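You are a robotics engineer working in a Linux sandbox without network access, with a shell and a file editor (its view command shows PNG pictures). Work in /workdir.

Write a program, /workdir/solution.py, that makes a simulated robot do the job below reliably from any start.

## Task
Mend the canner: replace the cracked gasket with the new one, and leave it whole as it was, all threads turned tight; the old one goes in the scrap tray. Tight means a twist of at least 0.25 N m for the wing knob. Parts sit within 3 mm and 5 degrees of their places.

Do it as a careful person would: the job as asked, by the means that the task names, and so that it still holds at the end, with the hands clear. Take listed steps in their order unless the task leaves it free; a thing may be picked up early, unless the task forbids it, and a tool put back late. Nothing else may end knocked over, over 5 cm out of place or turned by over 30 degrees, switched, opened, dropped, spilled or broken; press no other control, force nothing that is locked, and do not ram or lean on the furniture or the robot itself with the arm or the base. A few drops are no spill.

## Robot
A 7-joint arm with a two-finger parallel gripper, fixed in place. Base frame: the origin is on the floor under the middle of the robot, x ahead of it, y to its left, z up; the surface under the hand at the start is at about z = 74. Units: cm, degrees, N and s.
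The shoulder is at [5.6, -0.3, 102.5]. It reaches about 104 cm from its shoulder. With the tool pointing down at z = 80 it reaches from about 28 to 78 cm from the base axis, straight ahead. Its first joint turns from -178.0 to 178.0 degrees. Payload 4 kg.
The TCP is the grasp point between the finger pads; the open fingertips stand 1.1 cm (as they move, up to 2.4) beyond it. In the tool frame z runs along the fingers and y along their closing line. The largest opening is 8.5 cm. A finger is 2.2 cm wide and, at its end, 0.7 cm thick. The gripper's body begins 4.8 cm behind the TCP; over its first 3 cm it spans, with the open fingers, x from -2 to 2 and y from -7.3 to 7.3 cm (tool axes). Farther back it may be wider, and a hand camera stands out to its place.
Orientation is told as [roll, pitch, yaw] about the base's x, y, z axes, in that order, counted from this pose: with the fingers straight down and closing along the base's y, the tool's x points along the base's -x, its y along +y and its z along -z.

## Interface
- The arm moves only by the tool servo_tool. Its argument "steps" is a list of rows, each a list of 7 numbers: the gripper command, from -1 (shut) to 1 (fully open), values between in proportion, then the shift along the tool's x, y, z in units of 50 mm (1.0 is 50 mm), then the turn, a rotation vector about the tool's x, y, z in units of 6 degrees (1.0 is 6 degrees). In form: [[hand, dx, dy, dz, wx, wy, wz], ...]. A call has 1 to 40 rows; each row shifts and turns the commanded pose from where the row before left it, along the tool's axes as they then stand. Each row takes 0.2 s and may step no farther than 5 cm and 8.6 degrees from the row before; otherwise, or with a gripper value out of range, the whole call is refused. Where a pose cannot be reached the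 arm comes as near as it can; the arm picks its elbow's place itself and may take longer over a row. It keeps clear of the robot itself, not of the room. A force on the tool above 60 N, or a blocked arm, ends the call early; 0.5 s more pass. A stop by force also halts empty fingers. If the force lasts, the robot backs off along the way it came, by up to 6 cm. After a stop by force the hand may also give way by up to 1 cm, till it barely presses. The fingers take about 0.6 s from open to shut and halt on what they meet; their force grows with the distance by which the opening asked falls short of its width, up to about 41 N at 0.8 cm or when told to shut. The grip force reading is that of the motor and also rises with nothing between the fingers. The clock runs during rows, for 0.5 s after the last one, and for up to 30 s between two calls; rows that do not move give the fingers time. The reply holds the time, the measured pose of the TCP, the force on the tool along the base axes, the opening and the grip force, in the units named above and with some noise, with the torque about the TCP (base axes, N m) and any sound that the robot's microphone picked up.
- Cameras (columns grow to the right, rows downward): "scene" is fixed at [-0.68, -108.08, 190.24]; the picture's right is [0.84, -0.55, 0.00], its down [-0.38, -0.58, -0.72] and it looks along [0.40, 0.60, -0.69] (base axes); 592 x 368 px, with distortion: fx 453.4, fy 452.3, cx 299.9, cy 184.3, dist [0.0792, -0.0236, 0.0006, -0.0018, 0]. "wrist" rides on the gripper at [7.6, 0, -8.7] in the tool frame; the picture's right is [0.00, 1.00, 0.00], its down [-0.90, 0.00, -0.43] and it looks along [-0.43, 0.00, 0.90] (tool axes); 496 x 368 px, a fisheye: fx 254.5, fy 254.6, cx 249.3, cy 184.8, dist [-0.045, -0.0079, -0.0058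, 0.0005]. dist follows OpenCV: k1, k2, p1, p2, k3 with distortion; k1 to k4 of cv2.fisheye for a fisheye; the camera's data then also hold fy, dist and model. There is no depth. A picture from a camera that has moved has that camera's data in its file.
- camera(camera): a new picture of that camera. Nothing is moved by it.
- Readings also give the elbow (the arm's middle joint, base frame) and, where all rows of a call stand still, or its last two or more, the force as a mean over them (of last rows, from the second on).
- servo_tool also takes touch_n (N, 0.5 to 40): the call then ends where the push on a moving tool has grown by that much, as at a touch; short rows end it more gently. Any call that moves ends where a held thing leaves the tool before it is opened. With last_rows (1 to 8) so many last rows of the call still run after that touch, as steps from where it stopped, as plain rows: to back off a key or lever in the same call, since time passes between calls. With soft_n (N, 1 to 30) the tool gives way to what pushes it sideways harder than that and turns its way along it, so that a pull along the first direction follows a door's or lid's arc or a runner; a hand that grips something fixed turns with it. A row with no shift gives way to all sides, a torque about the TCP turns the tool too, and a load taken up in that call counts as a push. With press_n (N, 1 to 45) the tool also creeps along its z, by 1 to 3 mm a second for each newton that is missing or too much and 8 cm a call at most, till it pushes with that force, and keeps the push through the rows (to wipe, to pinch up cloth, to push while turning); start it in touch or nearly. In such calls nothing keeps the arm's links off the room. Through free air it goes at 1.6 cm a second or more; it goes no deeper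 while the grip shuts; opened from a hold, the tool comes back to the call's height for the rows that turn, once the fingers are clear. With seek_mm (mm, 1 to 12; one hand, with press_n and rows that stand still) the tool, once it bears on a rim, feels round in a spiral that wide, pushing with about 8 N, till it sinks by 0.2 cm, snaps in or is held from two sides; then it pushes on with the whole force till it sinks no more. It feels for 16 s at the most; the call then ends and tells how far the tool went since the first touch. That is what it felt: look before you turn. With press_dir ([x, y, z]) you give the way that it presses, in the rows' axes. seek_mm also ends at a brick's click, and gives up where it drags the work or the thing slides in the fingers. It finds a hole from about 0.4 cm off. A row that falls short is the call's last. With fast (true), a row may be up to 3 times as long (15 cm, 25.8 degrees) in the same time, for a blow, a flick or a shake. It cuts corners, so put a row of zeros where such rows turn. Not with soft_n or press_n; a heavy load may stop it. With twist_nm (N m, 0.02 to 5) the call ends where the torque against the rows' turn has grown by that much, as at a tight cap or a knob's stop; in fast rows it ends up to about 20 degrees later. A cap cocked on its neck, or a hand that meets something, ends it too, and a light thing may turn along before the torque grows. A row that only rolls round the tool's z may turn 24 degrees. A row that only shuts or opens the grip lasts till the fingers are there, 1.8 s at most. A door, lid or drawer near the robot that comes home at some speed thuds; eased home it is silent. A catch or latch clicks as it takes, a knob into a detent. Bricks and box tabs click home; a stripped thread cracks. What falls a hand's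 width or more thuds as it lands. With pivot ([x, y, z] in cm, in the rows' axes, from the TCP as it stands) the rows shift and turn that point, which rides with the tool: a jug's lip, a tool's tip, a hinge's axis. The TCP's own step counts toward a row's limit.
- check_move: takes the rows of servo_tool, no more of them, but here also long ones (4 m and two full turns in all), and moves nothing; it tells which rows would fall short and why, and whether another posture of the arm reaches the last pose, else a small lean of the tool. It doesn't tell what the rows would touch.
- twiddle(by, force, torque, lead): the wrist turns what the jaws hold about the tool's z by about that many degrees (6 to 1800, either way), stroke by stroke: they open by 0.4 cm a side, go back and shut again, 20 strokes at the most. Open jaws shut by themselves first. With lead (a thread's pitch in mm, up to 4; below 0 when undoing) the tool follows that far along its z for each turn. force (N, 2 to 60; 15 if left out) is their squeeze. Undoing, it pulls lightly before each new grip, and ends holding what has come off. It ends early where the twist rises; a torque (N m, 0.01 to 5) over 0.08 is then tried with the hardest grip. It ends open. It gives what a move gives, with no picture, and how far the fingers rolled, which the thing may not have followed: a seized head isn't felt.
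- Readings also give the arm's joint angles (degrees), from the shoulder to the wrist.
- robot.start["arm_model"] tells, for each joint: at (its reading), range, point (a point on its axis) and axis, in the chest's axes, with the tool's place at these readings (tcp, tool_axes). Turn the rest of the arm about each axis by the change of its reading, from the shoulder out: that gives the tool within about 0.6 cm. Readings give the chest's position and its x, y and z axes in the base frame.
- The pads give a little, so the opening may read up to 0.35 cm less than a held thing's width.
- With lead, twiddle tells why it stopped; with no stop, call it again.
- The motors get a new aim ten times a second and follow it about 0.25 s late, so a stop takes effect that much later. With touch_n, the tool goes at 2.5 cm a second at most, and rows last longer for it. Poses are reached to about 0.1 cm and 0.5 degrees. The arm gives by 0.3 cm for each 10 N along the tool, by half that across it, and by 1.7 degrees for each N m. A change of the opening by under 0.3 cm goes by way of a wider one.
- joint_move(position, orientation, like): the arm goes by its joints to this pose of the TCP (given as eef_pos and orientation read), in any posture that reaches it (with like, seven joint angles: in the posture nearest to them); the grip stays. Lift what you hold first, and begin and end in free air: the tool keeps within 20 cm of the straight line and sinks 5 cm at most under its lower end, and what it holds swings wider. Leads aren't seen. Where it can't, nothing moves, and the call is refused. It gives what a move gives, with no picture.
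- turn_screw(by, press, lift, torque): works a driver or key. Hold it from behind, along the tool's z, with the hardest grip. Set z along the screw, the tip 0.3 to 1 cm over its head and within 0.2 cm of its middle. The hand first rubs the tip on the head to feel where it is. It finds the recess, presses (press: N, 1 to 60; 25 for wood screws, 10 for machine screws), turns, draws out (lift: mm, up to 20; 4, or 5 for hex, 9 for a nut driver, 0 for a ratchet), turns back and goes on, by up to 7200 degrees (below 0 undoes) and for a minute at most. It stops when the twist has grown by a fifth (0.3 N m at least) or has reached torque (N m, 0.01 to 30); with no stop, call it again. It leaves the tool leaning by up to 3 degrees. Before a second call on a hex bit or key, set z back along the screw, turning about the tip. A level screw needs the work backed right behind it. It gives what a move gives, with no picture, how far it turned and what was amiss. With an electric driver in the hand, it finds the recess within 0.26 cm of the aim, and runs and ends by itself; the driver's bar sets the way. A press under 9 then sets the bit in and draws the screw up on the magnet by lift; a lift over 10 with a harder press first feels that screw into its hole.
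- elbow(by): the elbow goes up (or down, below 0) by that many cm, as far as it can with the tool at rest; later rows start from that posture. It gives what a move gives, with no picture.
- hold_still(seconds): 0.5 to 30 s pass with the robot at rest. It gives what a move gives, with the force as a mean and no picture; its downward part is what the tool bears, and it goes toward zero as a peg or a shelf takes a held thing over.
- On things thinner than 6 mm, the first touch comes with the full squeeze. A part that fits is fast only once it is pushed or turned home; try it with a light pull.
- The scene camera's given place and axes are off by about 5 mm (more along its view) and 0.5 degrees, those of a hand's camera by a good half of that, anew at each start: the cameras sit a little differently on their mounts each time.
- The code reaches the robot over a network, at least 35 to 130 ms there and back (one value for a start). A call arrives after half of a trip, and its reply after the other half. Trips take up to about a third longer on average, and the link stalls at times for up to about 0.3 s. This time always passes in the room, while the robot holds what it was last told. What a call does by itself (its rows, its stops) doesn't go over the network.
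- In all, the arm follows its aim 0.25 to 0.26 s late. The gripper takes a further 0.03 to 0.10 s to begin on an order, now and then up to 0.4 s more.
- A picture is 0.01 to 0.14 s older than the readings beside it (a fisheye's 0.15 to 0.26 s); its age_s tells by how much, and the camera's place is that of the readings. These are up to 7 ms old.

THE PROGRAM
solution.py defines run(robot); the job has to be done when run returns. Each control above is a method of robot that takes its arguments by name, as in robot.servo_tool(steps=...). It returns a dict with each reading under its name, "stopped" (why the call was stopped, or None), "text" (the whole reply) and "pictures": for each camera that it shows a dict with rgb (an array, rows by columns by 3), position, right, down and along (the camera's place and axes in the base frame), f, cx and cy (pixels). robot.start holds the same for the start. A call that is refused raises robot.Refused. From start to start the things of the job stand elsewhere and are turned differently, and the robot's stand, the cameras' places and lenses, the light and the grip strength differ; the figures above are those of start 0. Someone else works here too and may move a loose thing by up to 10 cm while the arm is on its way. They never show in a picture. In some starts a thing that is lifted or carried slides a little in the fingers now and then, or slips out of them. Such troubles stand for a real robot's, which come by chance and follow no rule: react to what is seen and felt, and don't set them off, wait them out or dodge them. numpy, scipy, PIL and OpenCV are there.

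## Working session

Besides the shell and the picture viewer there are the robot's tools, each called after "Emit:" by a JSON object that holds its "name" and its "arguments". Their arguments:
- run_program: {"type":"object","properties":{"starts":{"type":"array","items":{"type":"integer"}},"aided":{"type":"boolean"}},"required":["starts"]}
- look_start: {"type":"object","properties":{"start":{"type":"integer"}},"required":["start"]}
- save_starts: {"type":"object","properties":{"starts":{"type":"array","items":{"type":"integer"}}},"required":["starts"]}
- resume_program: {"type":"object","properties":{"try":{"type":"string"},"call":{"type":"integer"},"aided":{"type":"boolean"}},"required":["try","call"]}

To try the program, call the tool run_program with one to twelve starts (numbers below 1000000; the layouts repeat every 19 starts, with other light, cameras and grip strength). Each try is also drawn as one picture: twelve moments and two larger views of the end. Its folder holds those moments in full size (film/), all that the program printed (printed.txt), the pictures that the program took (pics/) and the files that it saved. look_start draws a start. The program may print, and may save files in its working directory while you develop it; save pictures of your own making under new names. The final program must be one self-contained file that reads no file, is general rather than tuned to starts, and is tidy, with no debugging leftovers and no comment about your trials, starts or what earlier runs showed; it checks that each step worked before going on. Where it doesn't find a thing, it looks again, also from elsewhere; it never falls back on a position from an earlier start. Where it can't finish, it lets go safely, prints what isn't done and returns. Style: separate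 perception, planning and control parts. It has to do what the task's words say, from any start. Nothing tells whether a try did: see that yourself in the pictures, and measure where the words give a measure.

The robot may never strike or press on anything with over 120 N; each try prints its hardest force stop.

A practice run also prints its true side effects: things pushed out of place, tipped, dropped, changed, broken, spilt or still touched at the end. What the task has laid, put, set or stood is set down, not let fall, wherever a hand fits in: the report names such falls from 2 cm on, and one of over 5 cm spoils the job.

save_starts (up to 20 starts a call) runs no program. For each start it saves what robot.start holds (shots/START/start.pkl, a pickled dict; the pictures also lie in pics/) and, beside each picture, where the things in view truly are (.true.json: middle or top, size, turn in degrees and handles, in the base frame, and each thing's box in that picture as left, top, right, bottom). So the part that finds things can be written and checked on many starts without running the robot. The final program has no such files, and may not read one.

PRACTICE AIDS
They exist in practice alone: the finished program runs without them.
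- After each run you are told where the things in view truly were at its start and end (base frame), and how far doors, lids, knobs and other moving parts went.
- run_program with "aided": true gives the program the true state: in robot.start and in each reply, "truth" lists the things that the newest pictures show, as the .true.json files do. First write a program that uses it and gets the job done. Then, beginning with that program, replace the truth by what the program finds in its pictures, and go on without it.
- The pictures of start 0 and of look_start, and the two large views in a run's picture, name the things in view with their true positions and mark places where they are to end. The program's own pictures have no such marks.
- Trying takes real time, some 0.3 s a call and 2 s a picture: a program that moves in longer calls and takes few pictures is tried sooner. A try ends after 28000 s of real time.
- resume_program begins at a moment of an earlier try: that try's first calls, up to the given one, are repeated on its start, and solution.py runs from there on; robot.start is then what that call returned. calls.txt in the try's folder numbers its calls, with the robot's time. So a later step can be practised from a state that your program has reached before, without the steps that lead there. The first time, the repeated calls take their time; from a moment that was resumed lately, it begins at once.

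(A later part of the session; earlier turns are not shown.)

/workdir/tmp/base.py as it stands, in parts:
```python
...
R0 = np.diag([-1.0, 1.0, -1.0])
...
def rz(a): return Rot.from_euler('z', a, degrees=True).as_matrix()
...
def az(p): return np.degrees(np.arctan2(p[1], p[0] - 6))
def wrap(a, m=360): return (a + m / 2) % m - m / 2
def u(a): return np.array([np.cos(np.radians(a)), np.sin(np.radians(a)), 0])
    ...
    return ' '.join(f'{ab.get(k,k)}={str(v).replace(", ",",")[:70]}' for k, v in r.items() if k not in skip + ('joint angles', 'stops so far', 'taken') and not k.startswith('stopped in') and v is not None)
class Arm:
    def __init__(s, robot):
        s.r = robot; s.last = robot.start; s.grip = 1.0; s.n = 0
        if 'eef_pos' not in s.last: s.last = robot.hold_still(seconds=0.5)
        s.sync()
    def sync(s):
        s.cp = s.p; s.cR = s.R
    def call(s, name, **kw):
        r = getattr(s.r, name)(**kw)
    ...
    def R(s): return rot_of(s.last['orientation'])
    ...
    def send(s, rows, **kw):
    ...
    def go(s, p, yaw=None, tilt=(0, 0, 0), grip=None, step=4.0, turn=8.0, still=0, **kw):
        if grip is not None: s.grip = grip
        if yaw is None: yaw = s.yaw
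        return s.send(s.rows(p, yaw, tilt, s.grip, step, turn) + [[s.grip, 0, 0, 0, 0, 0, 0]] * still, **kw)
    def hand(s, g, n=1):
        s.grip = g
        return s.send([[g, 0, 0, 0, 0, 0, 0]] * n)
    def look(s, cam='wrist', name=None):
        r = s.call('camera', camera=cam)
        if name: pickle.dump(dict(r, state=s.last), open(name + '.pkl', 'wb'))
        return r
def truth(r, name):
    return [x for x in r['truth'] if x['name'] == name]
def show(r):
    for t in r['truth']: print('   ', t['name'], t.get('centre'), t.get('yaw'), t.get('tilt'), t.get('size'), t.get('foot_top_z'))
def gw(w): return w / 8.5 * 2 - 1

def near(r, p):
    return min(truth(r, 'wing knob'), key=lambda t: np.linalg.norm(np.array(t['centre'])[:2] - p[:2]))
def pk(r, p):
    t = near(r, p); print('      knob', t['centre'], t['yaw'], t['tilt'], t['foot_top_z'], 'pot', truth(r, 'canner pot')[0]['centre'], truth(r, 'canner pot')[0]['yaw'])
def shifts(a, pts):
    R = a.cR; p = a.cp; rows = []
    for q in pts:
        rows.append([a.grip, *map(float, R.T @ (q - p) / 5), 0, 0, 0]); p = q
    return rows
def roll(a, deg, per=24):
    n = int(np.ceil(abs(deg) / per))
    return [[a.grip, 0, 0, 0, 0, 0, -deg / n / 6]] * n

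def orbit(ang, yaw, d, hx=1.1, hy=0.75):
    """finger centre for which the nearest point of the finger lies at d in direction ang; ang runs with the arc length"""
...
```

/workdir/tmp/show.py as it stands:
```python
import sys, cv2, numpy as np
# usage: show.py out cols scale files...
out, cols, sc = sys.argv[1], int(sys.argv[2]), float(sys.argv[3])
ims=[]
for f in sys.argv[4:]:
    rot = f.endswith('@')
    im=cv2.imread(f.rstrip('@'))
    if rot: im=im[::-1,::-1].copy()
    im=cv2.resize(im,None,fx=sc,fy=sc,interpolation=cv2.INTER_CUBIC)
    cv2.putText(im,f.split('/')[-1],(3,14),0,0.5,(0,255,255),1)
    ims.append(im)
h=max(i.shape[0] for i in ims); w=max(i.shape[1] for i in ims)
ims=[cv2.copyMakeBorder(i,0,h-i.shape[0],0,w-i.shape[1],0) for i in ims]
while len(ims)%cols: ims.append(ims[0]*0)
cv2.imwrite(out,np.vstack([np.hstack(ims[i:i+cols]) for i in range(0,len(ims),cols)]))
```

Emit:
{"name": "run_program", "arguments": {"starts": [20,21,22,23,25,27,29,30,32,34,35,37], "aided": true}}

```text
start 20: the program ran to its end; ended at 10 s after 7 calls; force stops 0; side effects: none; picture: runs/008_start20/film.png
truly, at the start (base frame, cm): canner pot middle [72.4, -10.1, 82.3], turned -85.0 degrees; gasket middle [41.1, 3.5, 74.6], turned -108.0 degrees; canner lid middle [72.5, -10.1, 92.9], turned -85.0 degrees; wing knob middle [84.3, -9.0, 91.0], turned -85.0 degrees; wing knob middle [63.2, 0.7, 91.0], turned -85.0 degrees; wing knob middle [65.3, -22.4, 91.0], turned -85.0 degrees; cracked gasket middle [70.9, -10.2, 88.1], turned -85.0 degrees; canner scrap top [40.9, -54.2, 74.4], turned -87.0 degrees
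truly, at the end (base frame, cm): canner pot middle [72.4, -10.1, 82.3], turned -85.0 degrees; gasket middle [41.1, 3.5, 74.6], turned -108.0 degrees; canner lid middle [72.5, -10.1, 92.9], turned -85.0 degrees; wing knob middle [84.3, -9.0, 91.0], turned -85.0 degrees; wing knob middle [63.2, 0.7, 91.0], turned -85.0 degrees; wing knob middle [65.3, -22.4, 91.0], turned -85.0 degrees; cracked gasket middle [70.9, -10.2, 88.1], turned -85.0 degrees; canner scrap top [40.9, -54.2, 74.4], turned -87.0 degrees
1 servo t=3.8 p=[33.49,17.27,112.8] o=[0.1,0.1,179.7] F=[0.4,0.1,-0.8] T=[0.0,-0.04,-0.02] w=8.52 g=0.0
2 servo t=5.4 p=[48.0,17.95,120.11] o=[-0.2,25.0,179.8] F=[0.6,-0.3,-0.7] T=[0.0,0.0,-0.01] w=8.52 g=0.1
3 camer camera=wrist 
4 servo t=8.0 p=[47.95,-22.0,120.01] o=[0.1,25.0,180.0] F=[0.4,0.3,-0.2] T=[-0.05,0.02,0.0] w=8.52 g=0.0
5 camer camera=wrist 
6 servo t=10.1 p=[64.83,-10.16,106.0] o=[0.1,25.0,180.0] F=[0.0,0.2,0.5] T=[-0.01,-0.02,-0.02] w=8.52 g=0.1
7 camer camera=wrist

start 21: the program ran to its end; ended at 11 s after 7 calls; force stops 0; side effects: none; picture: runs/008_start21/film.png
truly, at the start (base frame, cm): canner pot middle [70.8, 17.1, 82.3], turned -95.0 degrees; gasket middle [40.8, 4.2, 74.6], turned -174.0 degrees; canner lid middle [70.9, 17.1, 92.9], turned -95.0 degrees; wing knob middle [82.7, 16.1, 91.0], turned -95.0 degrees; wing knob middle [63.6, 29.3, 91.0], turned -95.0 degrees; wing knob middle [61.7, 6.2, 91.0], turned -95.0 degrees; cracked gasket middle [69.3, 17.2, 88.1], turned -95.0 degrees; canner scrap top [39.6, -43.3, 74.4], turned -88.0 degrees
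truly, at the end (base frame, cm): canner pot middle [70.8, 17.1, 82.3], turned -95.0 degrees; gasket middle [40.8, 4.2, 74.6], turned -174.0 degrees; canner lid middle [70.9, 17.1, 92.9], turned -95.0 degrees; wing knob middle [82.7, 16.1, 91.0], turned -95.0 degrees; wing knob middle [63.6, 29.3, 91.0], turned -95.0 degrees; wing knob middle [61.7, 6.2, 91.0], turned -95.0 degrees; cracked gasket middle [69.3, 17.2, 88.1], turned -95.0 degrees; canner scrap top [39.6, -43.3, 74.4], turned -88.0 degrees
1 servo t=3.2 p=[44.83,10.23,112.86] o=[-0.2,0.1,179.9] F=[0.0,-0.6,-1.0] T=[0.01,0.01,0.0] w=8.5 g=0.1
2 servo t=4.8 p=[47.89,17.93,120.07] o=[0.0,25.0,-179.7] F=[0.3,-0.9,0.1] T=[0.0,0.0,0.02] w=8.5 g=0.1
3 camer camera=wrist 
4 servo t=8.0 p=[48.29,-22.21,119.86] o=[-0.1,25.0,179.9] F=[0.2,-0.6,-0.5] T=[-0.01,-0.01,0.04] w=8.5 g=0.0
5 camer camera=wrist 
6 servo t=10.8 p=[63.56,17.54,105.68] o=[0.0,25.0,179.9] F=[-0.3,0.2,-0.2] T=[0.02,0.01,0.0] w=8.5 g=0.1
7 camer camera=wrist

start 22: the program ran to its end; ended at 11 s after 7 calls; force stops 0; side effects: none; picture: runs/008_start22/film.png
truly, at the start (base frame, cm): canner pot middle [73.6, -0.1, 82.3], turned -38.0 degrees; gasket middle [38.9, 17.0, 74.6], turned -97.0 degrees; canner lid middle [73.6, -0.1, 92.9], turned -38.0 degrees; wing knob middle [81.0, 9.2, 91.0], turned -38.0 degrees; wing knob middle [59.4, 0.7, 91.0], turned -38.0 degrees; wing knob middle [77.6, -13.7, 91.0], turned -38.0 degrees; cracked gasket middle [72.7, -1.3, 88.1], turned -38.0 degrees; canner scrap top [39.6, -51.9, 74.4], turned -97.0 degrees
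truly, at the end (base frame, cm): canner pot middle [73.6, -0.1, 82.3], turned -38.0 degrees; gasket middle [38.9, 17.0, 74.6], turned -97.0 degrees; canner lid middle [73.6, -0.1, 92.9], turned -38.0 degrees; wing knob middle [81.0, 9.2, 91.0], turned -38.0 degrees; wing knob middle [59.4, 0.7, 91.0], turned -38.0 degrees; wing knob middle [77.6, -13.7, 91.0], turned -38.0 degrees; cracked gasket middle [72.7, -1.3, 88.1], turned -38.0 degrees; canner scrap top [39.6, -51.9, 74.4], turned -97.0 degrees
1 servo t=3.5 p=[39.61,25.69,112.77] o=[-0.1,-0.1,180.0] F=[-0.3,-0.5,-0.3] T=[-0.03,-0.02,-0.02] w=8.53 g=0.1
2 servo t=5.2 p=[48.06,17.99,120.01] o=[0.0,25.0,-179.9] F=[0.3,0.6,0.1] T=[-0.01,-0.05,0.0] w=8.53 g=0.1
3 camer camera=wrist 
4 servo t=8.0 p=[47.93,-22.15,119.84] o=[-0.1,25.0,-179.9] F=[-0.3,1.1,0.1] T=[0.0,0.0,-0.02] w=8.53 g=0.1
5 camer camera=wrist 
6 servo t=10.5 p=[66.77,-1.26,105.88] o=[0.1,25.0,-179.8] F=[-0.2,0.5,-0.8] T=[-0.01,0.01,0.01] w=8.53 g=0.1
7 camer camera=wrist

start 23: the program ran to its end; ended at 11 s after 7 calls; force stops 0; side effects: none; picture: runs/008_start23/film.png
truly, at the start (base frame, cm): canner pot middle [73.5, 13.4, 82.3], turned -52.0 degrees; gasket middle [39.9, 34.8, 74.6], turned 95.0 degrees; canner lid middle [73.5, 13.4, 92.9], turned -52.0 degrees; wing knob middle [82.9, 20.7, 91.0], turned -52.0 degrees; wing knob middle [59.9, 17.4, 91.0], turned -52.0 degrees; wing knob middle [74.3, -0.8, 91.0], turned -52.0 degrees; cracked gasket middle [72.3, 12.4, 88.1], turned -52.0 degrees; canner scrap top [41.4, -38.8, 74.4], turned -86.0 degrees
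truly, at the end (base frame, cm): canner pot middle [73.5, 13.4, 82.3], turned -52.0 degrees; gasket middle [39.9, 34.8, 74.6], turned 95.0 degrees; canner lid middle [73.5, 13.4, 92.9], turned -52.0 degrees; wing knob middle [82.9, 20.7, 91.0], turned -52.0 degrees; wing knob middle [59.9, 17.4, 91.0], turned -52.0 degrees; wing knob middle [74.3, -0.8, 91.0], turned -52.0 degrees; cracked gasket middle [72.3, 12.4, 88.1], turned -52.0 degrees; canner scrap top [41.4, -38.8, 74.4], turned -86.0 degrees
1 servo t=3.6 p=[39.72,23.15,114.7] o=[-0.1,-0.2,-180.0] F=[0.0,0.0,0.2] T=[0.02,0.0,-0.02] w=8.52 g=0.1
2 servo t=5.2 p=[47.98,18.08,120.09] o=[-0.1,25.1,179.9] F=[-0.9,-0.3,-0.1] T=[-0.04,0.01,-0.01] w=8.52 g=0.1
3 camer camera=wrist 
4 servo t=8.0 p=[47.89,-22.01,119.74] o=[-0.2,25.0,179.9] F=[-0.4,-0.1,-0.7] T=[-0.01,-0.03,0.02] w=8.52 g=0.1
5 camer camera=wrist 
6 servo t=10.9 p=[66.06,12.79,105.79] o=[-0.1,25.1,179.9] F=[-0.2,-0.5,-0.1] T=[-0.04,0.01,-0.01] w=8.52 g=0.1
7 camer camera=wrist

start 25: the program ran to its end; ended at 14 s after 7 calls; force stops 0; side effects: none; picture: runs/008_start25/film.png
truly, at the start (base frame, cm): canner pot middle [72.5, 12.9, 82.3], turned -102.0 degrees; gasket middle [40.6, 12.7, 74.6], turned -180.0 degrees; canner lid middle [72.5, 12.9, 92.9], turned -102.0 degrees; wing knob middle [84.1, 10.3, 91.0], turned -102.0 degrees; wing knob middle [67.0, 26.0, 91.0], turned -102.0 degrees; wing knob middle [62.0, 3.3, 91.0], turned -102.0 degrees; cracked gasket middle [71.0, 13.2, 88.1], turned -102.0 degrees; canner scrap top [41.5, -34.6, 74.4], turned -88.0 degrees; scrap tray middle [41.5, -34.6, 75.1], turned -88.0 degrees
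truly, at the end (base frame, cm): canner pot middle [72.5, 12.9, 82.3], turned -102.0 degrees; gasket middle [40.6, 12.7, 74.6], turned -180.0 degrees; canner lid middle [72.5, 12.9, 92.9], turned -102.0 degrees; wing knob middle [84.1, 10.3, 91.0], turned -102.0 degrees; wing knob middle [67.0, 26.0, 91.0], turned -102.0 degrees; wing knob middle [62.0, 3.3, 91.0], turned -102.0 degrees; canner scrap top [41.5, -34.6, 74.4], turned -88.0 degrees
1 servo t=3.6 p=[36.41,-28.03,118.05] o=[0.1,0.1,180.0] F=[1.4,-0.7,-0.1] T=[-0.01,0.04,0.02] w=8.52 g=0.1
2 servo t=7.3 p=[48.12,17.96,119.82] o=[0.2,25.1,180.0] F=[0.7,-1.0,0.6] T=[0.01,-0.01,-0.03] w=8.52 g=0.1
3 camer camera=wrist 
4 servo t=10.7 p=[48.19,-21.96,120.24] o=[0.0,24.9,179.9] F=[0.6,0.0,-0.2] T=[0.0,-0.02,0.02] w=8.52 g=0.1
5 camer camera=wrist 
6 servo t=14.1 p=[65.16,13.16,105.93] o=[0.0,25.0,179.9] F=[-0.1,-0.1,0.0] T=[0.01,-0.04,-0.02] w=8.52 g=0.1
7 camer camera=wrist

start 27: the program ran to its end; ended at 10 s after 7 calls; force stops 0; side effects: none; picture: runs/008_start27/film.png
truly, at the start (base frame, cm): canner pot middle [70.5, -3.0, 82.3], turned -110.0 degrees; gasket middle [37.5, 12.1, 74.6], turned 176.0 degrees; canner lid middle [70.6, -3.0, 92.9], turned -110.0 degrees; wing knob middle [81.7, -7.1, 91.0], turned -110.0 degrees; wing knob middle [66.9, 10.8, 91.0], turned -110.0 degrees; wing knob middle [58.8, -11.0, 91.0], turned -110.0 degrees; cracked gasket middle [69.1, -2.4, 88.1], turned -110.0 degrees; canner scrap top [38.5, -51.5, 74.4], turned -91.0 degrees
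truly, at the end (base frame, cm): canner pot middle [70.5, -3.0, 82.3], turned -110.0 degrees; gasket middle [37.5, 12.1, 74.6], turned 176.0 degrees; canner lid middle [70.6, -3.0, 92.9], turned -110.0 degrees; wing knob middle [81.7, -7.1, 91.0], turned -110.0 degrees; wing knob middle [66.9, 10.8, 91.0], turned -110.0 degrees; wing knob middle [58.8, -11.0, 91.0], turned -110.0 degrees; cracked gasket middle [69.1, -2.4, 88.1], turned -110.0 degrees; canner scrap top [38.5, -51.5, 74.4], turned -91.0 degrees
1 servo t=3.3 p=[37.29,4.66,121.74] o=[0.1,-0.1,179.7] F=[0.6,-0.6,-0.2] T=[-0.01,0.05,-0.02] w=8.51 g=0.0
2 servo t=5.0 p=[48.21,17.98,120.3] o=[0.1,24.7,179.9] F=[0.9,0.7,-0.4] T=[0.0,-0.01,-0.01] w=8.51 g=0.1
3 camer camera=wrist 
4 servo t=8.0 p=[48.37,-21.87,120.35] o=[-0.1,25.2,179.9] F=[-0.2,0.4,0.1] T=[0.05,-0.02,0.01] w=8.51 g=0.1
5 camer camera=wrist 
6 servo t=10.1 p=[62.81,-2.1,105.77] o=[0.0,25.1,180.0] F=[-0.1,0.5,1.2] T=[0.0,0.01,-0.03] w=8.51 g=0.1
7 camer camera=wrist

start 29: the program ran to its end; ended at 11 s after 7 calls; force stops 0; side effects: none; picture: runs/008_start29/film.png
truly, at the start (base frame, cm): canner pot middle [70.2, -1.8, 82.3], turned -60.0 degrees; gasket middle [41.2, 33.1, 74.6], turned -163.0 degrees; canner lid middle [70.2, -1.7, 92.9], turned -60.0 degrees; wing knob middle [80.5, 4.2, 91.0], turned -60.0 degrees; wing knob middle [57.3, 4.2, 91.0], turned -60.0 degrees; wing knob middle [68.9, -15.9, 91.0], turned -60.0 degrees; cracked gasket middle [68.9, -2.5, 88.1], turned -60.0 degrees; canner scrap top [40.6, -41.0, 74.4], turned -97.0 degrees
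truly, at the end (base frame, cm): canner pot middle [70.2, -1.8, 82.3], turned -60.0 degrees; gasket middle [41.2, 33.1, 74.6], turned -163.0 degrees; canner lid middle [70.2, -1.7, 92.9], turned -60.0 degrees; wing knob middle [80.5, 4.2, 91.0], turned -60.0 degrees; wing knob middle [57.3, 4.2, 91.0], turned -60.0 degrees; wing knob middle [68.9, -15.9, 91.0], turned -60.0 degrees; cracked gasket middle [68.9, -2.5, 88.1], turned -60.0 degrees; canner scrap top [40.6, -41.0, 74.4], turned -97.0 degrees
1 servo t=3.3 p=[42.88,-16.51,112.84] o=[0.1,0.1,-179.7] F=[0.0,-0.7,0.1] T=[-0.01,0.04,0.0] w=8.52 g=0.0
2 servo t=5.7 p=[48.02,18.16,120.2] o=[-0.2,25.0,179.8] F=[1.0,0.8,-0.1] T=[-0.02,0.0,-0.01] w=8.52 g=0.1
3 camer camera=wrist 
4 servo t=8.8 p=[48.46,-21.92,120.09] o=[-0.1,25.0,179.9] F=[-0.3,-0.5,-0.4] T=[0.02,0.01,-0.02] w=8.52 g=0.0
5 camer camera=wrist 
6 servo t=10.9 p=[62.86,-2.44,106.35] o=[0.0,24.9,180.0] F=[-0.2,-1.0,0.4] T=[0.01,-0.01,-0.01] w=8.52 g=0.1
7 camer camera=wrist

start 30: the program ran to its end; ended at 10 s after 7 calls; force stops 0; side effects: none; picture: runs/008_start30/film.png
truly, at the start (base frame, cm): canner pot middle [71.1, -1.3, 82.3], turned -92.0 degrees; gasket middle [39.2, 25.1, 74.6], turned 52.0 degrees; canner lid middle [71.1, -1.3, 92.9], turned -92.0 degrees; wing knob middle [83.0, -1.7, 91.0], turned -92.0 degrees; wing knob middle [63.3, 10.6, 91.0], turned -92.0 degrees; wing knob middle [62.5, -12.6, 91.0], turned -92.0 degrees; cracked gasket middle [69.6, -1.2, 88.1], turned -92.0 degrees; canner scrap top [47.3, -43.0, 74.4], turned -111.0 degrees
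truly, at the end (base frame, cm): canner pot middle [71.1, -1.3, 82.3], turned -92.0 degrees; gasket middle [39.2, 25.1, 74.6], turned 52.0 degrees; canner lid middle [71.1, -1.3, 92.9], turned -92.0 degrees; wing knob middle [83.0, -1.7, 91.0], turned -92.0 degrees; wing knob middle [63.3, 10.6, 91.0], turned -92.0 degrees; wing knob middle [62.5, -12.6, 91.0], turned -92.0 degrees; canner scrap top [47.3, -43.0, 74.4], turned -111.0 degrees
1 servo t=3.4 p=[41.82,8.55,114.98] o=[0.0,0.1,179.8] F=[0.6,0.0,-0.1] T=[0.01,0.01,-0.04] w=8.51 g=0.1
2 servo t=4.9 p=[48.16,18.15,120.02] o=[0.0,25.0,-179.8] F=[0.0,0.3,0.0] T=[0.02,0.01,-0.01] w=8.51 g=0.2
3 camer camera=wrist 
4 servo t=8.0 p=[48.15,-22.4,120.08] o=[0.0,25.0,179.9] F=[0.6,0.5,0.5] T=[0.02,-0.02,0.0] w=8.51 g=0.0
5 camer camera=wrist 
6 servo t=10.1 p=[63.8,-1.24,105.68] o=[0.1,25.0,179.9] F=[0.6,-0.5,0.9] T=[-0.02,0.02,0.02] w=8.51 g=0.1
7 camer camera=wrist

start 32: the program ran to its end; ended at 12 s after 7 calls; force stops 0; side effects: none; picture: runs/008_start32/film.png
truly, at the start (base frame, cm): canner pot middle [68.5, -20.8, 82.3], turned -95.0 degrees; gasket middle [38.2, -11.2, 74.6], turned -73.0 degrees; canner lid middle [68.6, -20.7, 92.9], turned -95.0 degrees; wing knob middle [80.4, -21.8, 91.0], turned -95.0 degrees; wing knob middle [61.4, -8.5, 91.0], turned -95.0 degrees; wing knob middle [59.4, -31.6, 91.0], turned -95.0 degrees; cracked gasket middle [67.1, -20.6, 88.1], turned -95.0 degrees; canner scrap top [44.5, -61.7, 74.4], turned -104.0 degrees
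truly, at the end (base frame, cm): canner pot middle [68.5, -20.8, 82.3], turned -95.0 degrees; gasket middle [38.2, -11.2, 74.6], turned -73.0 degrees; canner lid middle [68.6, -20.7, 92.9], turned -95.0 degrees; wing knob middle [80.4, -21.8, 91.0], turned -95.0 degrees; wing knob middle [61.4, -8.5, 91.0], turned -95.0 degrees; wing knob middle [59.4, -31.6, 91.0], turned -95.0 degrees; canner scrap top [44.5, -61.7, 74.4], turned -104.0 degrees
1 servo t=3.3 p=[14.38,-34.77,112.86] o=[0.3,0.1,-179.8] F=[0.2,-0.7,0.8] T=[-0.07,0.07,0.01] w=8.51 g=0.0
2 servo t=6.9 p=[48.15,18.05,119.94] o=[-0.1,24.8,179.9] F=[0.7,0.0,-0.1] T=[0.01,0.01,0.02] w=8.51 g=0.1
3 camer camera=wrist 
4 servo t=9.7 p=[47.99,-22.02,120.13] o=[-0.1,24.8,179.9] F=[0.5,0.8,1.0] T=[0.01,0.02,-0.01] w=8.51 g=0.1
5 camer camera=wrist 
6 servo t=11.5 p=[61.33,-20.62,106.05] o=[-0.2,24.8,179.9] F=[0.8,-0.5,0.3] T=[0.01,0.0,0.01] w=8.51 g=0.1
7 camer camera=wrist

start 34: the program ran to its end; ended at 11 s after 7 calls; force stops 0; side effects: none; picture: runs/008_start34/film.png
truly, at the start (base frame, cm): canner pot middle [73.5, -13.5, 82.3], turned -113.0 degrees; gasket middle [40.5, -1.3, 74.6], turned 103.0 degrees; canner lid middle [73.5, -13.5, 92.9], turned -113.0 degrees; wing knob middle [84.4, -18.2, 91.0], turned -113.0 degrees; wing knob middle [70.5, 0.4, 91.0], turned -113.0 degrees; wing knob middle [61.3, -20.9, 91.0], turned -113.0 degrees; cracked gasket middle [72.1, -12.9, 88.1], turned -113.0 degrees; canner scrap top [40.3, -50.3, 74.4], turned -82.0 degrees
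truly, at the end (base frame, cm): canner pot middle [73.5, -13.5, 82.3], turned -113.0 degrees; gasket middle [40.5, -1.3, 74.6], turned 103.0 degrees; canner lid middle [73.5, -13.5, 92.9], turned -113.0 degrees; wing knob middle [84.4, -18.2, 91.0], turned -113.0 degrees; wing knob middle [70.5, 0.4, 91.0], turned -113.0 degrees; wing knob middle [61.3, -20.9, 91.0], turned -113.0 degrees; cracked gasket middle [72.1, -12.9, 88.1], turned -113.0 degrees; canner scrap top [40.3, -50.3, 74.4], turned -82.0 degrees
1 servo t=3.6 p=[40.91,-21.02,117.25] o=[0.0,0.0,-179.7] F=[0.3,-0.4,0.4] T=[-0.01,0.0,0.0] w=8.52 g=0.1
2 servo t=6.1 p=[47.88,18.1,119.98] o=[-0.1,25.0,179.8] F=[0.9,-0.4,0.3] T=[0.0,0.0,0.01] w=8.52 g=0.1
3 camer camera=wrist 
4 servo t=8.8 p=[48.03,-21.87,120.15] o=[-0.2,25.0,179.8] F=[-0.3,0.6,0.2] T=[0.0,0.04,0.0] w=8.52 g=0.0
5 camer camera=wrist 
6 servo t=10.7 p=[66.29,-12.74,105.99] o=[-0.1,24.9,179.8] F=[0.7,0.2,-0.4] T=[0.01,-0.02,0.0] w=8.52 g=0.1
7 camer camera=wrist

start 35: the program ran to its end; ended at 10 s after 7 calls; force stops 0; side effects: none; picture: runs/008_start35/film.png
truly, at the start (base frame, cm): canner pot middle [74.0, -5.8, 82.3], turned -42.0 degrees; gasket middle [38.6, -12.9, 74.6], turned 79.0 degrees; canner lid middle [74.0, -5.8, 92.9], turned -42.0 degrees; wing knob middle [81.9, 3.0, 91.0], turned -42.0 degrees; wing knob middle [59.8, -4.1, 91.0], turned -42.0 degrees; wing knob middle [77.1, -19.7, 91.0], turned -42.0 degrees; cracked gasket middle [72.9, -6.9, 88.1], turned -42.0 degrees; canner scrap top [38.3, -44.0, 74.4], turned -85.0 degrees
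truly, at the end (base frame, cm): canner pot middle [74.0, -5.8, 82.3], turned -42.0 degrees; gasket middle [38.6, -12.9, 74.6], turned 79.0 degrees; canner lid middle [74.0, -5.8, 92.9], turned -42.0 degrees; wing knob middle [81.9, 3.0, 91.0], turned -42.0 degrees; wing knob middle [59.8, -4.1, 91.0], turned -42.0 degrees; wing knob middle [77.1, -19.7, 91.0], turned -42.0 degrees; cracked gasket middle [72.9, -6.9, 88.1], turned -42.0 degrees; canner scrap top [38.3, -44.0, 74.4], turned -85.0 degrees
1 servo t=3.3 p=[44.81,-9.85,112.73] o=[0.1,0.0,-179.9] F=[-0.8,-0.4,0.1] T=[-0.07,-0.02,0.02] w=8.54 g=0.1
2 servo t=5.3 p=[47.9,18.18,119.82] o=[0.0,24.8,180.0] F=[-0.7,-0.3,-0.3] T=[0.0,0.04,-0.03] w=8.54 g=0.1
3 camer camera=wrist 
4 servo t=8.3 p=[47.59,-22.04,119.55] o=[-0.1,24.8,180.0] F=[-0.5,-0.3,-0.2] T=[0.01,0.0,0.01] w=8.54 g=0.1
5 camer camera=wrist 
6 servo t=10.3 p=[66.94,-6.71,106.05] o=[0.0,24.8,-180.0] F=[0.8,-0.7,-0.9] T=[-0.01,-0.01,0.01] w=8.54 g=0.0
7 camer camera=wrist

start 37: the program ran to its end; ended at 11 s after 7 calls; force stops 0; side effects: none; picture: runs/008_start37/film.png
truly, at the start (base frame, cm): canner pot middle [74.4, 3.2, 82.3], turned -113.0 degrees; gasket middle [41.6, 15.4, 74.6], turned -172.0 degrees; canner lid middle [74.5, 3.2, 92.9], turned -113.0 degrees; wing knob middle [85.4, -1.4, 91.0], turned -113.0 degrees; wing knob middle [71.4, 17.1, 91.0], turned -113.0 degrees; wing knob middle [62.4, -4.3, 91.0], turned -113.0 degrees; cracked gasket middle [73.0, 3.8, 88.1], turned -113.0 degrees; canner scrap top [43.6, -34.2, 74.4], turned -90.0 degrees
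truly, at the end (base frame, cm): canner pot middle [74.4, 3.2, 82.3], turned -113.0 degrees; gasket middle [41.6, 15.4, 74.6], turned -172.0 degrees; canner lid middle [74.5, 3.2, 92.9], turned -113.0 degrees; wing knob middle [85.4, -1.4, 91.0], turned -113.0 degrees; wing knob middle [71.4, 17.1, 91.0], turned -113.0 degrees; wing knob middle [62.4, -4.3, 91.0], turned -113.0 degrees; cracked gasket middle [73.0, 3.8, 88.1], turned -113.0 degrees; canner scrap top [43.6, -34.2, 74.4], turned -90.0 degrees
1 servo t=3.8 p=[33.47,17.24,118.03] o=[-0.3,-0.1,179.9] F=[-0.6,0.1,0.3] T=[0.03,0.02,0.02] w=8.53 g=0.1
2 servo t=5.4 p=[48.11,17.71,119.9] o=[0.2,24.8,-179.8] F=[-0.3,0.9,0.9] T=[-0.03,-0.02,0.01] w=8.53 g=0.1
3 camer camera=wrist 
4 servo t=8.0 p=[47.64,-21.93,120.0] o=[0.2,24.9,-179.9] F=[-0.2,0.2,-0.2] T=[0.02,0.0,-0.01] w=8.53 g=0.0
5 camer camera=wrist 
6 servo t=10.5 p=[67.0,4.32,105.98] o=[0.1,25.0,-179.9] F=[-0.1,-0.4,0.3] T=[0.03,-0.01,-0.01] w=8.53 g=0.0
7 camer camera=wrist
```

```bash
cd /workdir; ls -l --time-style=full-iso runs/*/s3.pkl | awk '{print $7,$9}'; cat runs/008*/printed.txt; python3 tmp/show.py tmp/a.png 4 0.95 $(for d in runs/008* runs/011* runs/016*  runs/018*; do ls $d/pics/*wrist.png; done)
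```

```text
18:51:54.067827289 runs/008_start20/s3.pkl
18:51:32.874284987 runs/008_start21/s3.pkl
18:51:33.769670395 runs/008_start22/s3.pkl
18:51:11.579109084 runs/008_start23/s3.pkl
18:51:55.723892470 runs/008_start25/s3.pkl
18:51:09.615450926 runs/008_start27/s3.pkl
18:51:09.403858277 runs/008_start29/s3.pkl
18:51:09.022463933 runs/008_start30/s3.pkl
18:51:30.558101361 runs/008_start32/s3.pkl
18:51:51.959163123 runs/008_start34/s3.pkl
18:51:51.463145670 runs/008_start35/s3.pkl
18:51:32.282692317 runs/008_start37/s3.pkl
1 servo t=3.8 p=[33.49,17.27,112.8] o=[0.1,0.1,179.7] F=[0.4,0.1,-0.8] T=[0.0,-0.04,-0.02] w=8.52 g=0.0
2 servo t=5.4 p=[48.0,17.95,120.11] o=[-0.2,25.0,179.8] F=[0.6,-0.3,-0.7] T=[0.0,0.0,-0.01] w=8.52 g=0.1
3 camer camera=wrist 
4 servo t=8.0 p=[47.95,-22.0,120.01] o=[0.1,25.0,180.0] F=[0.4,0.3,-0.2] T=[-0.05,0.02,0.0] w=8.52 g=0.0
5 camer camera=wrist 
6 servo t=10.1 p=[64.83,-10.16,106.0] o=[0.1,25.0,180.0] F=[0.0,0.2,0.5] T=[-0.01,-0.02,-0.02] w=8.52 g=0.1
7 camer camera=wrist 
1 servo t=3.2 p=[44.83,10.23,112.86] o=[-0.2,0.1,179.9] F=[0.0,-0.6,-1.0] T=[0.01,0.01,0.0] w=8.5 g=0.1
2 servo t=4.8 p=[47.89,17.93,120.07] o=[0.0,25.0,-179.7] F=[0.3,-0.9,0.1] T=[0.0,0.0,0.02] w=8.5 g=0.1
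3 camer camera=wrist 
4 servo t=8.0 p=[48.29,-22.21,119.86] o=[-0.1,25.0,179.9] F=[0.2,-0.6,-0.5] T=[-0.01,-0.01,0.04] w=8.5 g=0.0
5 camer camera=wrist 
6 servo t=10.8 p=[63.56,17.54,105.68] o=[0.0,25.0,179.9] F=[-0.3,0.2,-0.2] T=[0.02,0.01,0.0] w=8.5 g=0.1
7 camer camera=wrist 
1 servo t=3.5 p=[39.61,25.69,112.77] o=[-0.1,-0.1,180.0] F=[-0.3,-0.5,-0.3] T=[-0.03,-0.02,-0.02] w=8.53 g=0.1
2 servo t=5.2 p=[48.06,17.99,120.01] o=[0.0,25.0,-179.9] F=[0.3,0.6,0.1] T=[-0.01,-0.05,0.0] w=8.53 g=0.1
3 camer camera=wrist 
4 servo t=8.0 p=[47.93,-22.15,119.84] o=[-0.1,25.0,-179.9] F=[-0.3,1.1,0.1] T=[0.0,0.0,-0.02] w=8.53 g=0.1
5 camer camera=wrist 
6 servo t=10.5 p=[66.77,-1.26,105.88] o=[0.1,25.0,-179.8] F=[-0.2,0.5,-0.8] T=[-0.01,0.01,0.01] w=8.53 g=0.1
7 camer camera=wrist 
1 servo t=3.6 p=[39.72,23.15,114.7] o=[-0.1,-0.2,-180.0] F=[0.0,0.0,0.2] T=[0.02,0.0,-0.02] w=8.52 g=0.1
2 servo t=5.2 p=[47.98,18.08,120.09] o=[-0.1,25.1,179.9] F=[-0.9,-0.3,-0.1] T=[-0.04,0.01,-0.01] w=8.52 g=0.1
3 camer camera=wrist 
4 servo t=8.0 p=[47.89,-22.01,119.74] o=[-0.2,25.0,179.9] F=[-0.4,-0.1,-0.7] T=[-0.01,-0.03,0.02] w=8.52 g=0.1
5 camer camera=wrist 
6 servo t=10.9 p=[66.06,12.79,105.79] o=[-0.1,25.1,179.9] F=[-0.2,-0.5,-0.1] T=[-0.04,0.01,-0.01] w=8.52 g=0.1
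7 camer camera=wrist 
1 servo t=3.6 p=[36.41,-28.03,118.05] o=[0.1,0.1,180.0] F=[1.4,-0.7,-0.1] T=[-0.01,0.04,0.02] w=8.52 g=0.1
2 servo t=7.3 p=[48.12,17.96,119.82] o=[0.2,25.1,180.0] F=[0.7,-1.0,0.6] T=[0.01,-0.01,-0.03] w=8.52 g=0.1
3 camer camera=wrist 
4 servo t=10.7 p=[48.19,-21.96,120.24] o=[0.0,24.9,179.9] F=[0.6,0.0,-0.2] T=[0.0,-0.02,0.02] w=8.52 g=0.1
5 camer camera=wrist 
6 servo t=14.1 p=[65.16,13.16,105.93] o=[0.0,25.0,179.9] F=[-0.1,-0.1,0.0] T=[0.01,-0.04,-0.02] w=8.52 g=0.1
7 camer camera=wrist 
1 servo t=3.3 p=[37.29,4.66,121.74] o=[0.1,-0.1,179.7] F=[0.6,-0.6,-0.2] T=[-0.01,0.05,-0.02] w=8.51 g=0.0
2 servo t=5.0 p=[48.21,17.98,120.3] o=[0.1,24.7,179.9] F=[0.9,0.7,-0.4] T=[0.0,-0.01,-0.01] w=8.51 g=0.1
3 camer camera=wrist 
4 servo t=8.0 p=[48.37,-21.87,120.35] o=[-0.1,25.2,179.9] F=[-0.2,0.4,0.1] T=[0.05,-0.02,0.01] w=8.51 g=0.1
5 camer camera=wrist 
6 servo t=10.1 p=[62.81,-2.1,105.77] o=[0.0,25.1,180.0] F=[-0.1,0.5,1.2] T=[0.0,0.01,-0.03] w=8.51 g=0.1
7 camer camera=wrist 
1 servo t=3.3 p=[42.88,-16.51,112.84] o=[0.1,0.1,-179.7] F=[0.0,-0.7,0.1] T=[-0.01,0.04,0.0] w=8.52 g=0.0
2 servo t=5.7 p=[48.02,18.16,120.2] o=[-0.2,25.0,179.8] F=[1.0,0.8,-0.1] T=[-0.02,0.0,-0.01] w=8.52 g=0.1
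3 camer camera=wrist 
4 servo t=8.8 p=[48.46,-21.92,120.09] o=[-0.1,25.0,179.9] F=[-0.3,-0.5,-0.4] T=[0.02,0.01,-0.02] w=8.52 g=0.0
5 camer camera=wrist 
6 servo t=10.9 p=[62.86,-2.44,106.35] o=[0.0,24.9,180.0] F=[-0.2,-1.0,0.4] T=[0.01,-0.01,-0.01] w=8.52 g=0.1
7 camer camera=wrist 
1 servo t=3.4 p=[41.82,8.55,114.98] o=[0.0,0.1,179.8] F=[0.6,0.0,-0.1] T=[0.01,0.01,-0.04] w=8.51 g=0.1
2 servo t=4.9 p=[48.16,18.15,120.02] o=[0.0,25.0,-179.8] F=[0.0,0.3,0.0] T=[0.02,0.01,-0.01] w=8.51 g=0.2
3 camer camera=wrist 
4 servo t=8.0 p=[48.15,-22.4,120.08] o=[0.0,25.0,179.9] F=[0.6,0.5,0.5] T=[0.02,-0.02,0.0] w=8.51 g=0.0
5 camer camera=wrist 
6 servo t=10.1 p=[63.8,-1.24,105.68] o=[0.1,25.0,179.9] F=[0.6,-0.5,0.9] T=[-0.02,0.02,0.02] w=8.51 g=0.1
7 camer camera=wrist 
1 servo t=3.3 p=[14.38,-34.77,112.86] o=[0.3,0.1,-179.8] F=[0.2,-0.7,0.8] T=[-0.07,0.07,0.01] w=8.51 g=0.0
2 servo t=6.9 p=[48.15,18.05,119.94] o=[-0.1,24.8,179.9] F=[0.7,0.0,-0.1] T=[0.01,0.01,0.02] w=8.51 g=0.1
3 camer camera=wrist 
4 servo t=9.7 p=[47.99,-22.02,120.13] o=[-0.1,24.8,179.9] F=[0.5,0.8,1.0] T=[0.01,0.02,-0.01] w=8.51 g=0.1
5 camer camera=wrist 
6 servo t=11.5 p=[61.33,-20.62,106.05] o=[-0.2,24.8,179.9] F=[0.8,-0.5,0.3] T=[0.01,0.0,0.01] w=8.51 g=0.1
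7 camer camera=wrist 
1 servo t=3.6 p=[40.91,-21.02,117.25] o=[0.0,0.0,-179.7] F=[0.3,-0.4,0.4] T=[-0.01,0.0,0.0] w=8.52 g=0.1
2 servo t=6.1 p=[47.88,18.1,119.98] o=[-0.1,25.0,179.8] F=[0.9,-0.4,0.3] T=[0.0,0.0,0.01] w=8.52 g=0.1
3 camer camera=wrist 
4 servo t=8.8 p=[48.03,-21.87,120.15] o=[-0.2,25.0,179.8] F=[-0.3,0.6,0.2] T=[0.0,0.04,0.0] w=8.52 g=0.0
5 camer camera=wrist 
6 servo t=10.7 p=[66.29,-12.74,105.99] o=[-0.1,24.9,179.8] F=[0.7,0.2,-0.4] T=[0.01,-0.02,0.0] w=8.52 g=0.1
7 camer camera=wrist 
1 servo t=3.3 p=[44.81,-9.85,112.73] o=[0.1,0.0,-179.9] F=[-0.8,-0.4,0.1] T=[-0.07,-0.02,0.02] w=8.54 g=0.1
2 servo t=5.3 p=[47.9,18.18,119.82] o=[0.0,24.8,180.0] F=[-0.7,-0.3,-0.3] T=[0.0,0.04,-0.03] w=8.54 g=0.1
3 camer camera=wrist 
4 servo t=8.3 p=[47.59,-22.04,119.55] o=[-0.1,24.8,180.0] F=[-0.5,-0.3,-0.2] T=[0.01,0.0,0.01] w=8.54 g=0.1
5 camer camera=wrist 
6 servo t=10.3 p=[66.94,-6.71,106.05] o=[0.0,24.8,-180.0] F=[0.8,-0.7,-0.9] T=[-0.01,-0.01,0.01] w=8.54 g=0.0
7 camer camera=wrist 
1 servo t=3.8 p=[33.47,17.24,118.03] o=[-0.3,-0.1,179.9] F=[-0.6,0.1,0.3] T=[0.03,0.02,0.02] w=8.53 g=0.1
2 servo t=5.4 p=[48.11,17.71,119.9] o=[0.2,24.8,-179.8] F=[-0.3,0.9,0.9] T=[-0.03,-0.02,0.01] w=8.53 g=0.1
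3 camer camera=wrist 
4 servo t=8.0 p=[47.64,-21.93,120.0] o=[0.2,24.9,-179.9] F=[-0.2,0.2,-0.2] T=[0.02,0.0,-0.01] w=8.53 g=0.0
5 camer camera=wrist 
6 servo t=10.5 p=[67.0,4.32,105.98] o=[0.1,25.0,-179.9] F=[-0.1,-0.4,0.3] T=[0.03,-0.01,-0.01] w=8.53 g=0.0
7 camer camera=wrist ls: cannot access 'runs/011*/pics/*wrist.png': No such file or directory
ls: cannot access 'runs/016*/pics/*wrist.png': No such file or directory
ls: cannot access 'runs/018*/pics/*wrist.png': No such file or directory
```

```bash
cd /workdir; python3 - <<'E'
s=open('tmp/base.py').read()
s=s.replace("class Arm:", '''import builtins
_log = open('log.txt', 'w', buffering=1)
def print(*a): builtins.print(*a, file=_log)
class Arm:''')
s=s.replace("    def hand(s, g, n=1):", '''    def settle(s, p, yaw, tol=0.05, tries=3):
        p = np.array(p, float); Rt = rz(yaw) @ R0
        for i in range(tries):
            e = p - s.p; w = Rot.from_matrix(s.R.T @ Rt).as_rotvec(degrees=True)
            if np.linalg.norm(e) < tol and np.linalg.norm(w) < 0.35: break
            s.send([[s.grip, *(s.R.T @ e / 5), *(w / 6)]])
        s.cp = p.copy(); s.cR = Rt
    def hand(s, g, n=1):''')
s+='''
def flat(p): return np.array([p[0], p[1], 0.0])
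def pick_yaw(want, period, lo, hi, p):
    """want modulo period, as near as can be to the middle of lo..hi (relative to azimuth)"""
    mid = az(p) + (lo + hi) / 2
    return mid + wrap(want - mid, period)
def spin(a, kp, y, ang, z, turns, d=1.55, per=12):
    n = int(round(abs(turns) * per)); sg = np.sign(turns)
    pts = [kp + (z + 0.15 * turns * i / n) * Z + orbit(ang + 360 * turns * i / n, y, d) for i in range(1, n + 1)]
    a.send(shifts(a, pts))
def knob_off(a, k, park, tag, probe):
    kp = flat(k['centre']); y = pick_yaw(k['yaw'], 180, 30, 210, kp)
    a.go(kp + 102 * Z, y, grip=gw(3.8))
    a.go(kp + 96 * Z, y); a.settle(kp + 96 * Z, y); a.look(name=tag + 'a')
    a.go(kp + 92.3 * Z, y, step=1)
    a.hand(-1)
    a.send(roll(a, 90, 15)); pk(a.last, kp)
    a.hand(gw(3.6))
    a.go(kp + 96 * Z); a.grip = -1
    a.send(roll(a, -90))
    kp = flat(near(a.last, kp)['centre'])
    ang = y + 67 + 110; z = 93.9
    a.go(kp + 96.0 * Z + orbit(ang, y, 1.55))
    a.go(kp + z * Z + orbit(ang, y, 1.55), step=1)
    turns = 5.0 - (67 + 110 + 34) / 360 + 0.5
    spin(a, kp, y, ang, z, turns); pk(a.last, kp)
    a.go(a.cp + 2.5 * Z)
    k = near(a.last, kp); kp = flat(k['centre']); y = pick_yaw(k['yaw'], 180, 10, 190, kp)
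    a.go(kp + 97 * Z, y, grip=gw(3.8)); a.settle(kp + 97 * Z, y); a.look(name=tag + 'b')
    z = k['centre'][2] + 1.25
    a.go(kp + z * Z, y, step=1); a.settle(kp + z * Z, y, tries=1)
    a.hand(-1)
    if probe:
        for i in range(6):
            a.go(a.cp + 0.4 * Z, step=0.2, still=2); pk(a.last, kp)
            a.go(a.cp - 0.38 * Z, step=0.2)
            a.send(roll(a, 40, 20)); pk(a.last, kp)
    else:
        a.go(a.cp + 0.15 * Z, y + 200); pk(a.last, kp)
    a.go(a.cp + 0.5 * Z, step=0.2, still=2); pk(a.last, kp)
    if a.last['mean force'][2] < -4: raise SystemExit
    a.go(a.cp + 3.5 * Z, step=1.5); a.look(name=tag + 'c')
    y = pick_yaw(a.yaw, 1, 170, 190, park)
    a.go(kp + 104 * Z)
    a.go(park + 104 * Z, y)
    a.go(park + 78.5 * Z, y)
    a.go(park + 76 * Z, y, step=0.4, touch_n=2); pk(a.last, park)
    a.hand(gw(3.8))
    a.go(park + 81 * Z); a.look(name=tag + 'd'); pk(a.last, park)
    a.go(park + 88 * Z, grip=1, still=1); a.look(name=tag + 'e')
    a.go(park + 104 * Z)
'''
open('tmp/base.py','w').write(s)
E
cat tmp/base.py > solution.py; cat >> solution.py <<'E'
def run(robot):
    a = Arm(robot)
    c = flat(truth(robot.start, 'cracked gasket')[0]['centre']); yaw = truth(robot.start, 'canner pot')[0]['yaw']
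    y = pick_yaw(yaw, 180, 90, 270, c)
    a.send(roll(a, y - a.yaw))
    a.go(c + 104 * Z - 8 * u(0), y, grip=gw(5))
    a.go(c + 99.5 * Z - 1 * u(0), y)
    a.go(c + 98 * Z, y)
    a.go(c + 95.7 * Z, y, step=1)
    a.hand(-1)
    c2 = np.array([57, -9, 0.])
    a.go(c + 96.1 * Z, y)
    a.go(c2 + 96.1 * Z, y, step=1.0)
    a.go(c2 + 95.7 * Z, y)
    a.hand(gw(5))
    a.go(c2 + 104 * Z, y, grip=1)
    for i, d in enumerate([0.05, 0.05, 0.05, 0.1, 0.1, -0.05, -0.05, -0.1, -0.1]):
        a.go(a.cp + d * u(90))
    for i, yy in enumerate((90, 180, 270)):
        a.send(roll(a, yy - a.yaw, 24))
        a.go(c2 + 104 * Z, yy, still=1); a.look(name=f'cal{i}')
    r = a.look('scene'); show(r)
    ks = truth(r, 'wing knob')
    parks = [np.array([34, -6, 0.]), np.array([34, -16, 0.]), np.array([34, -26, 0.])]
    for i, k in enumerate(ks):
        knob_off(a, k, parks[i], f'k{i}', i == 0)
    r = a.look('scene'); show(r)
E
```

```text
(no output)
```

Emit:
{"name": "run_program", "arguments": {"starts": [3], "aided": true}}

```text
start 3: the program ran to its end; ended at 96 s after 74 calls; force stops 0; side effects: canner knob0 is still touched; picture: runs/009_start3/film.png
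truly, at the start (base frame, cm): canner pot middle [73.6, -0.1, 82.3], turned -38.0 degrees; gasket middle [38.9, 17.0, 74.6], turned -97.0 degrees; canner lid middle [73.6, -0.1, 92.9], turned -38.0 degrees; wing knob middle [81.0, 9.2, 91.0], turned -38.0 degrees; wing knob middle [59.4, 0.7, 91.0], turned -38.0 degrees; wing knob middle [77.6, -13.8, 91.0], turned -38.0 degrees; cracked gasket middle [72.7, -1.3, 88.1], turned -38.0 degrees; canner scrap top [39.6, -51.9, 74.4], turned -97.0 degrees
truly, at the end (base frame, cm): canner pot middle [58.5, -7.5, 82.3], turned -38.0 degrees; gasket middle [38.9, 17.0, 74.6], turned -97.0 degrees; canner lid middle [58.4, -7.5, 92.9], turned -38.0 degrees; wing knob middle [65.8, 1.9, 91.9], turned -167.0 degrees; wing knob middle [44.3, -6.8, 91.0], turned -38.0 degrees; wing knob middle [62.6, -21.1, 91.0], turned -38.0 degrees; cracked gasket middle [57.6, -8.6, 88.1], turned -38.0 degrees; canner scrap top [39.6, -51.9, 74.4], turned -97.0 degrees
```

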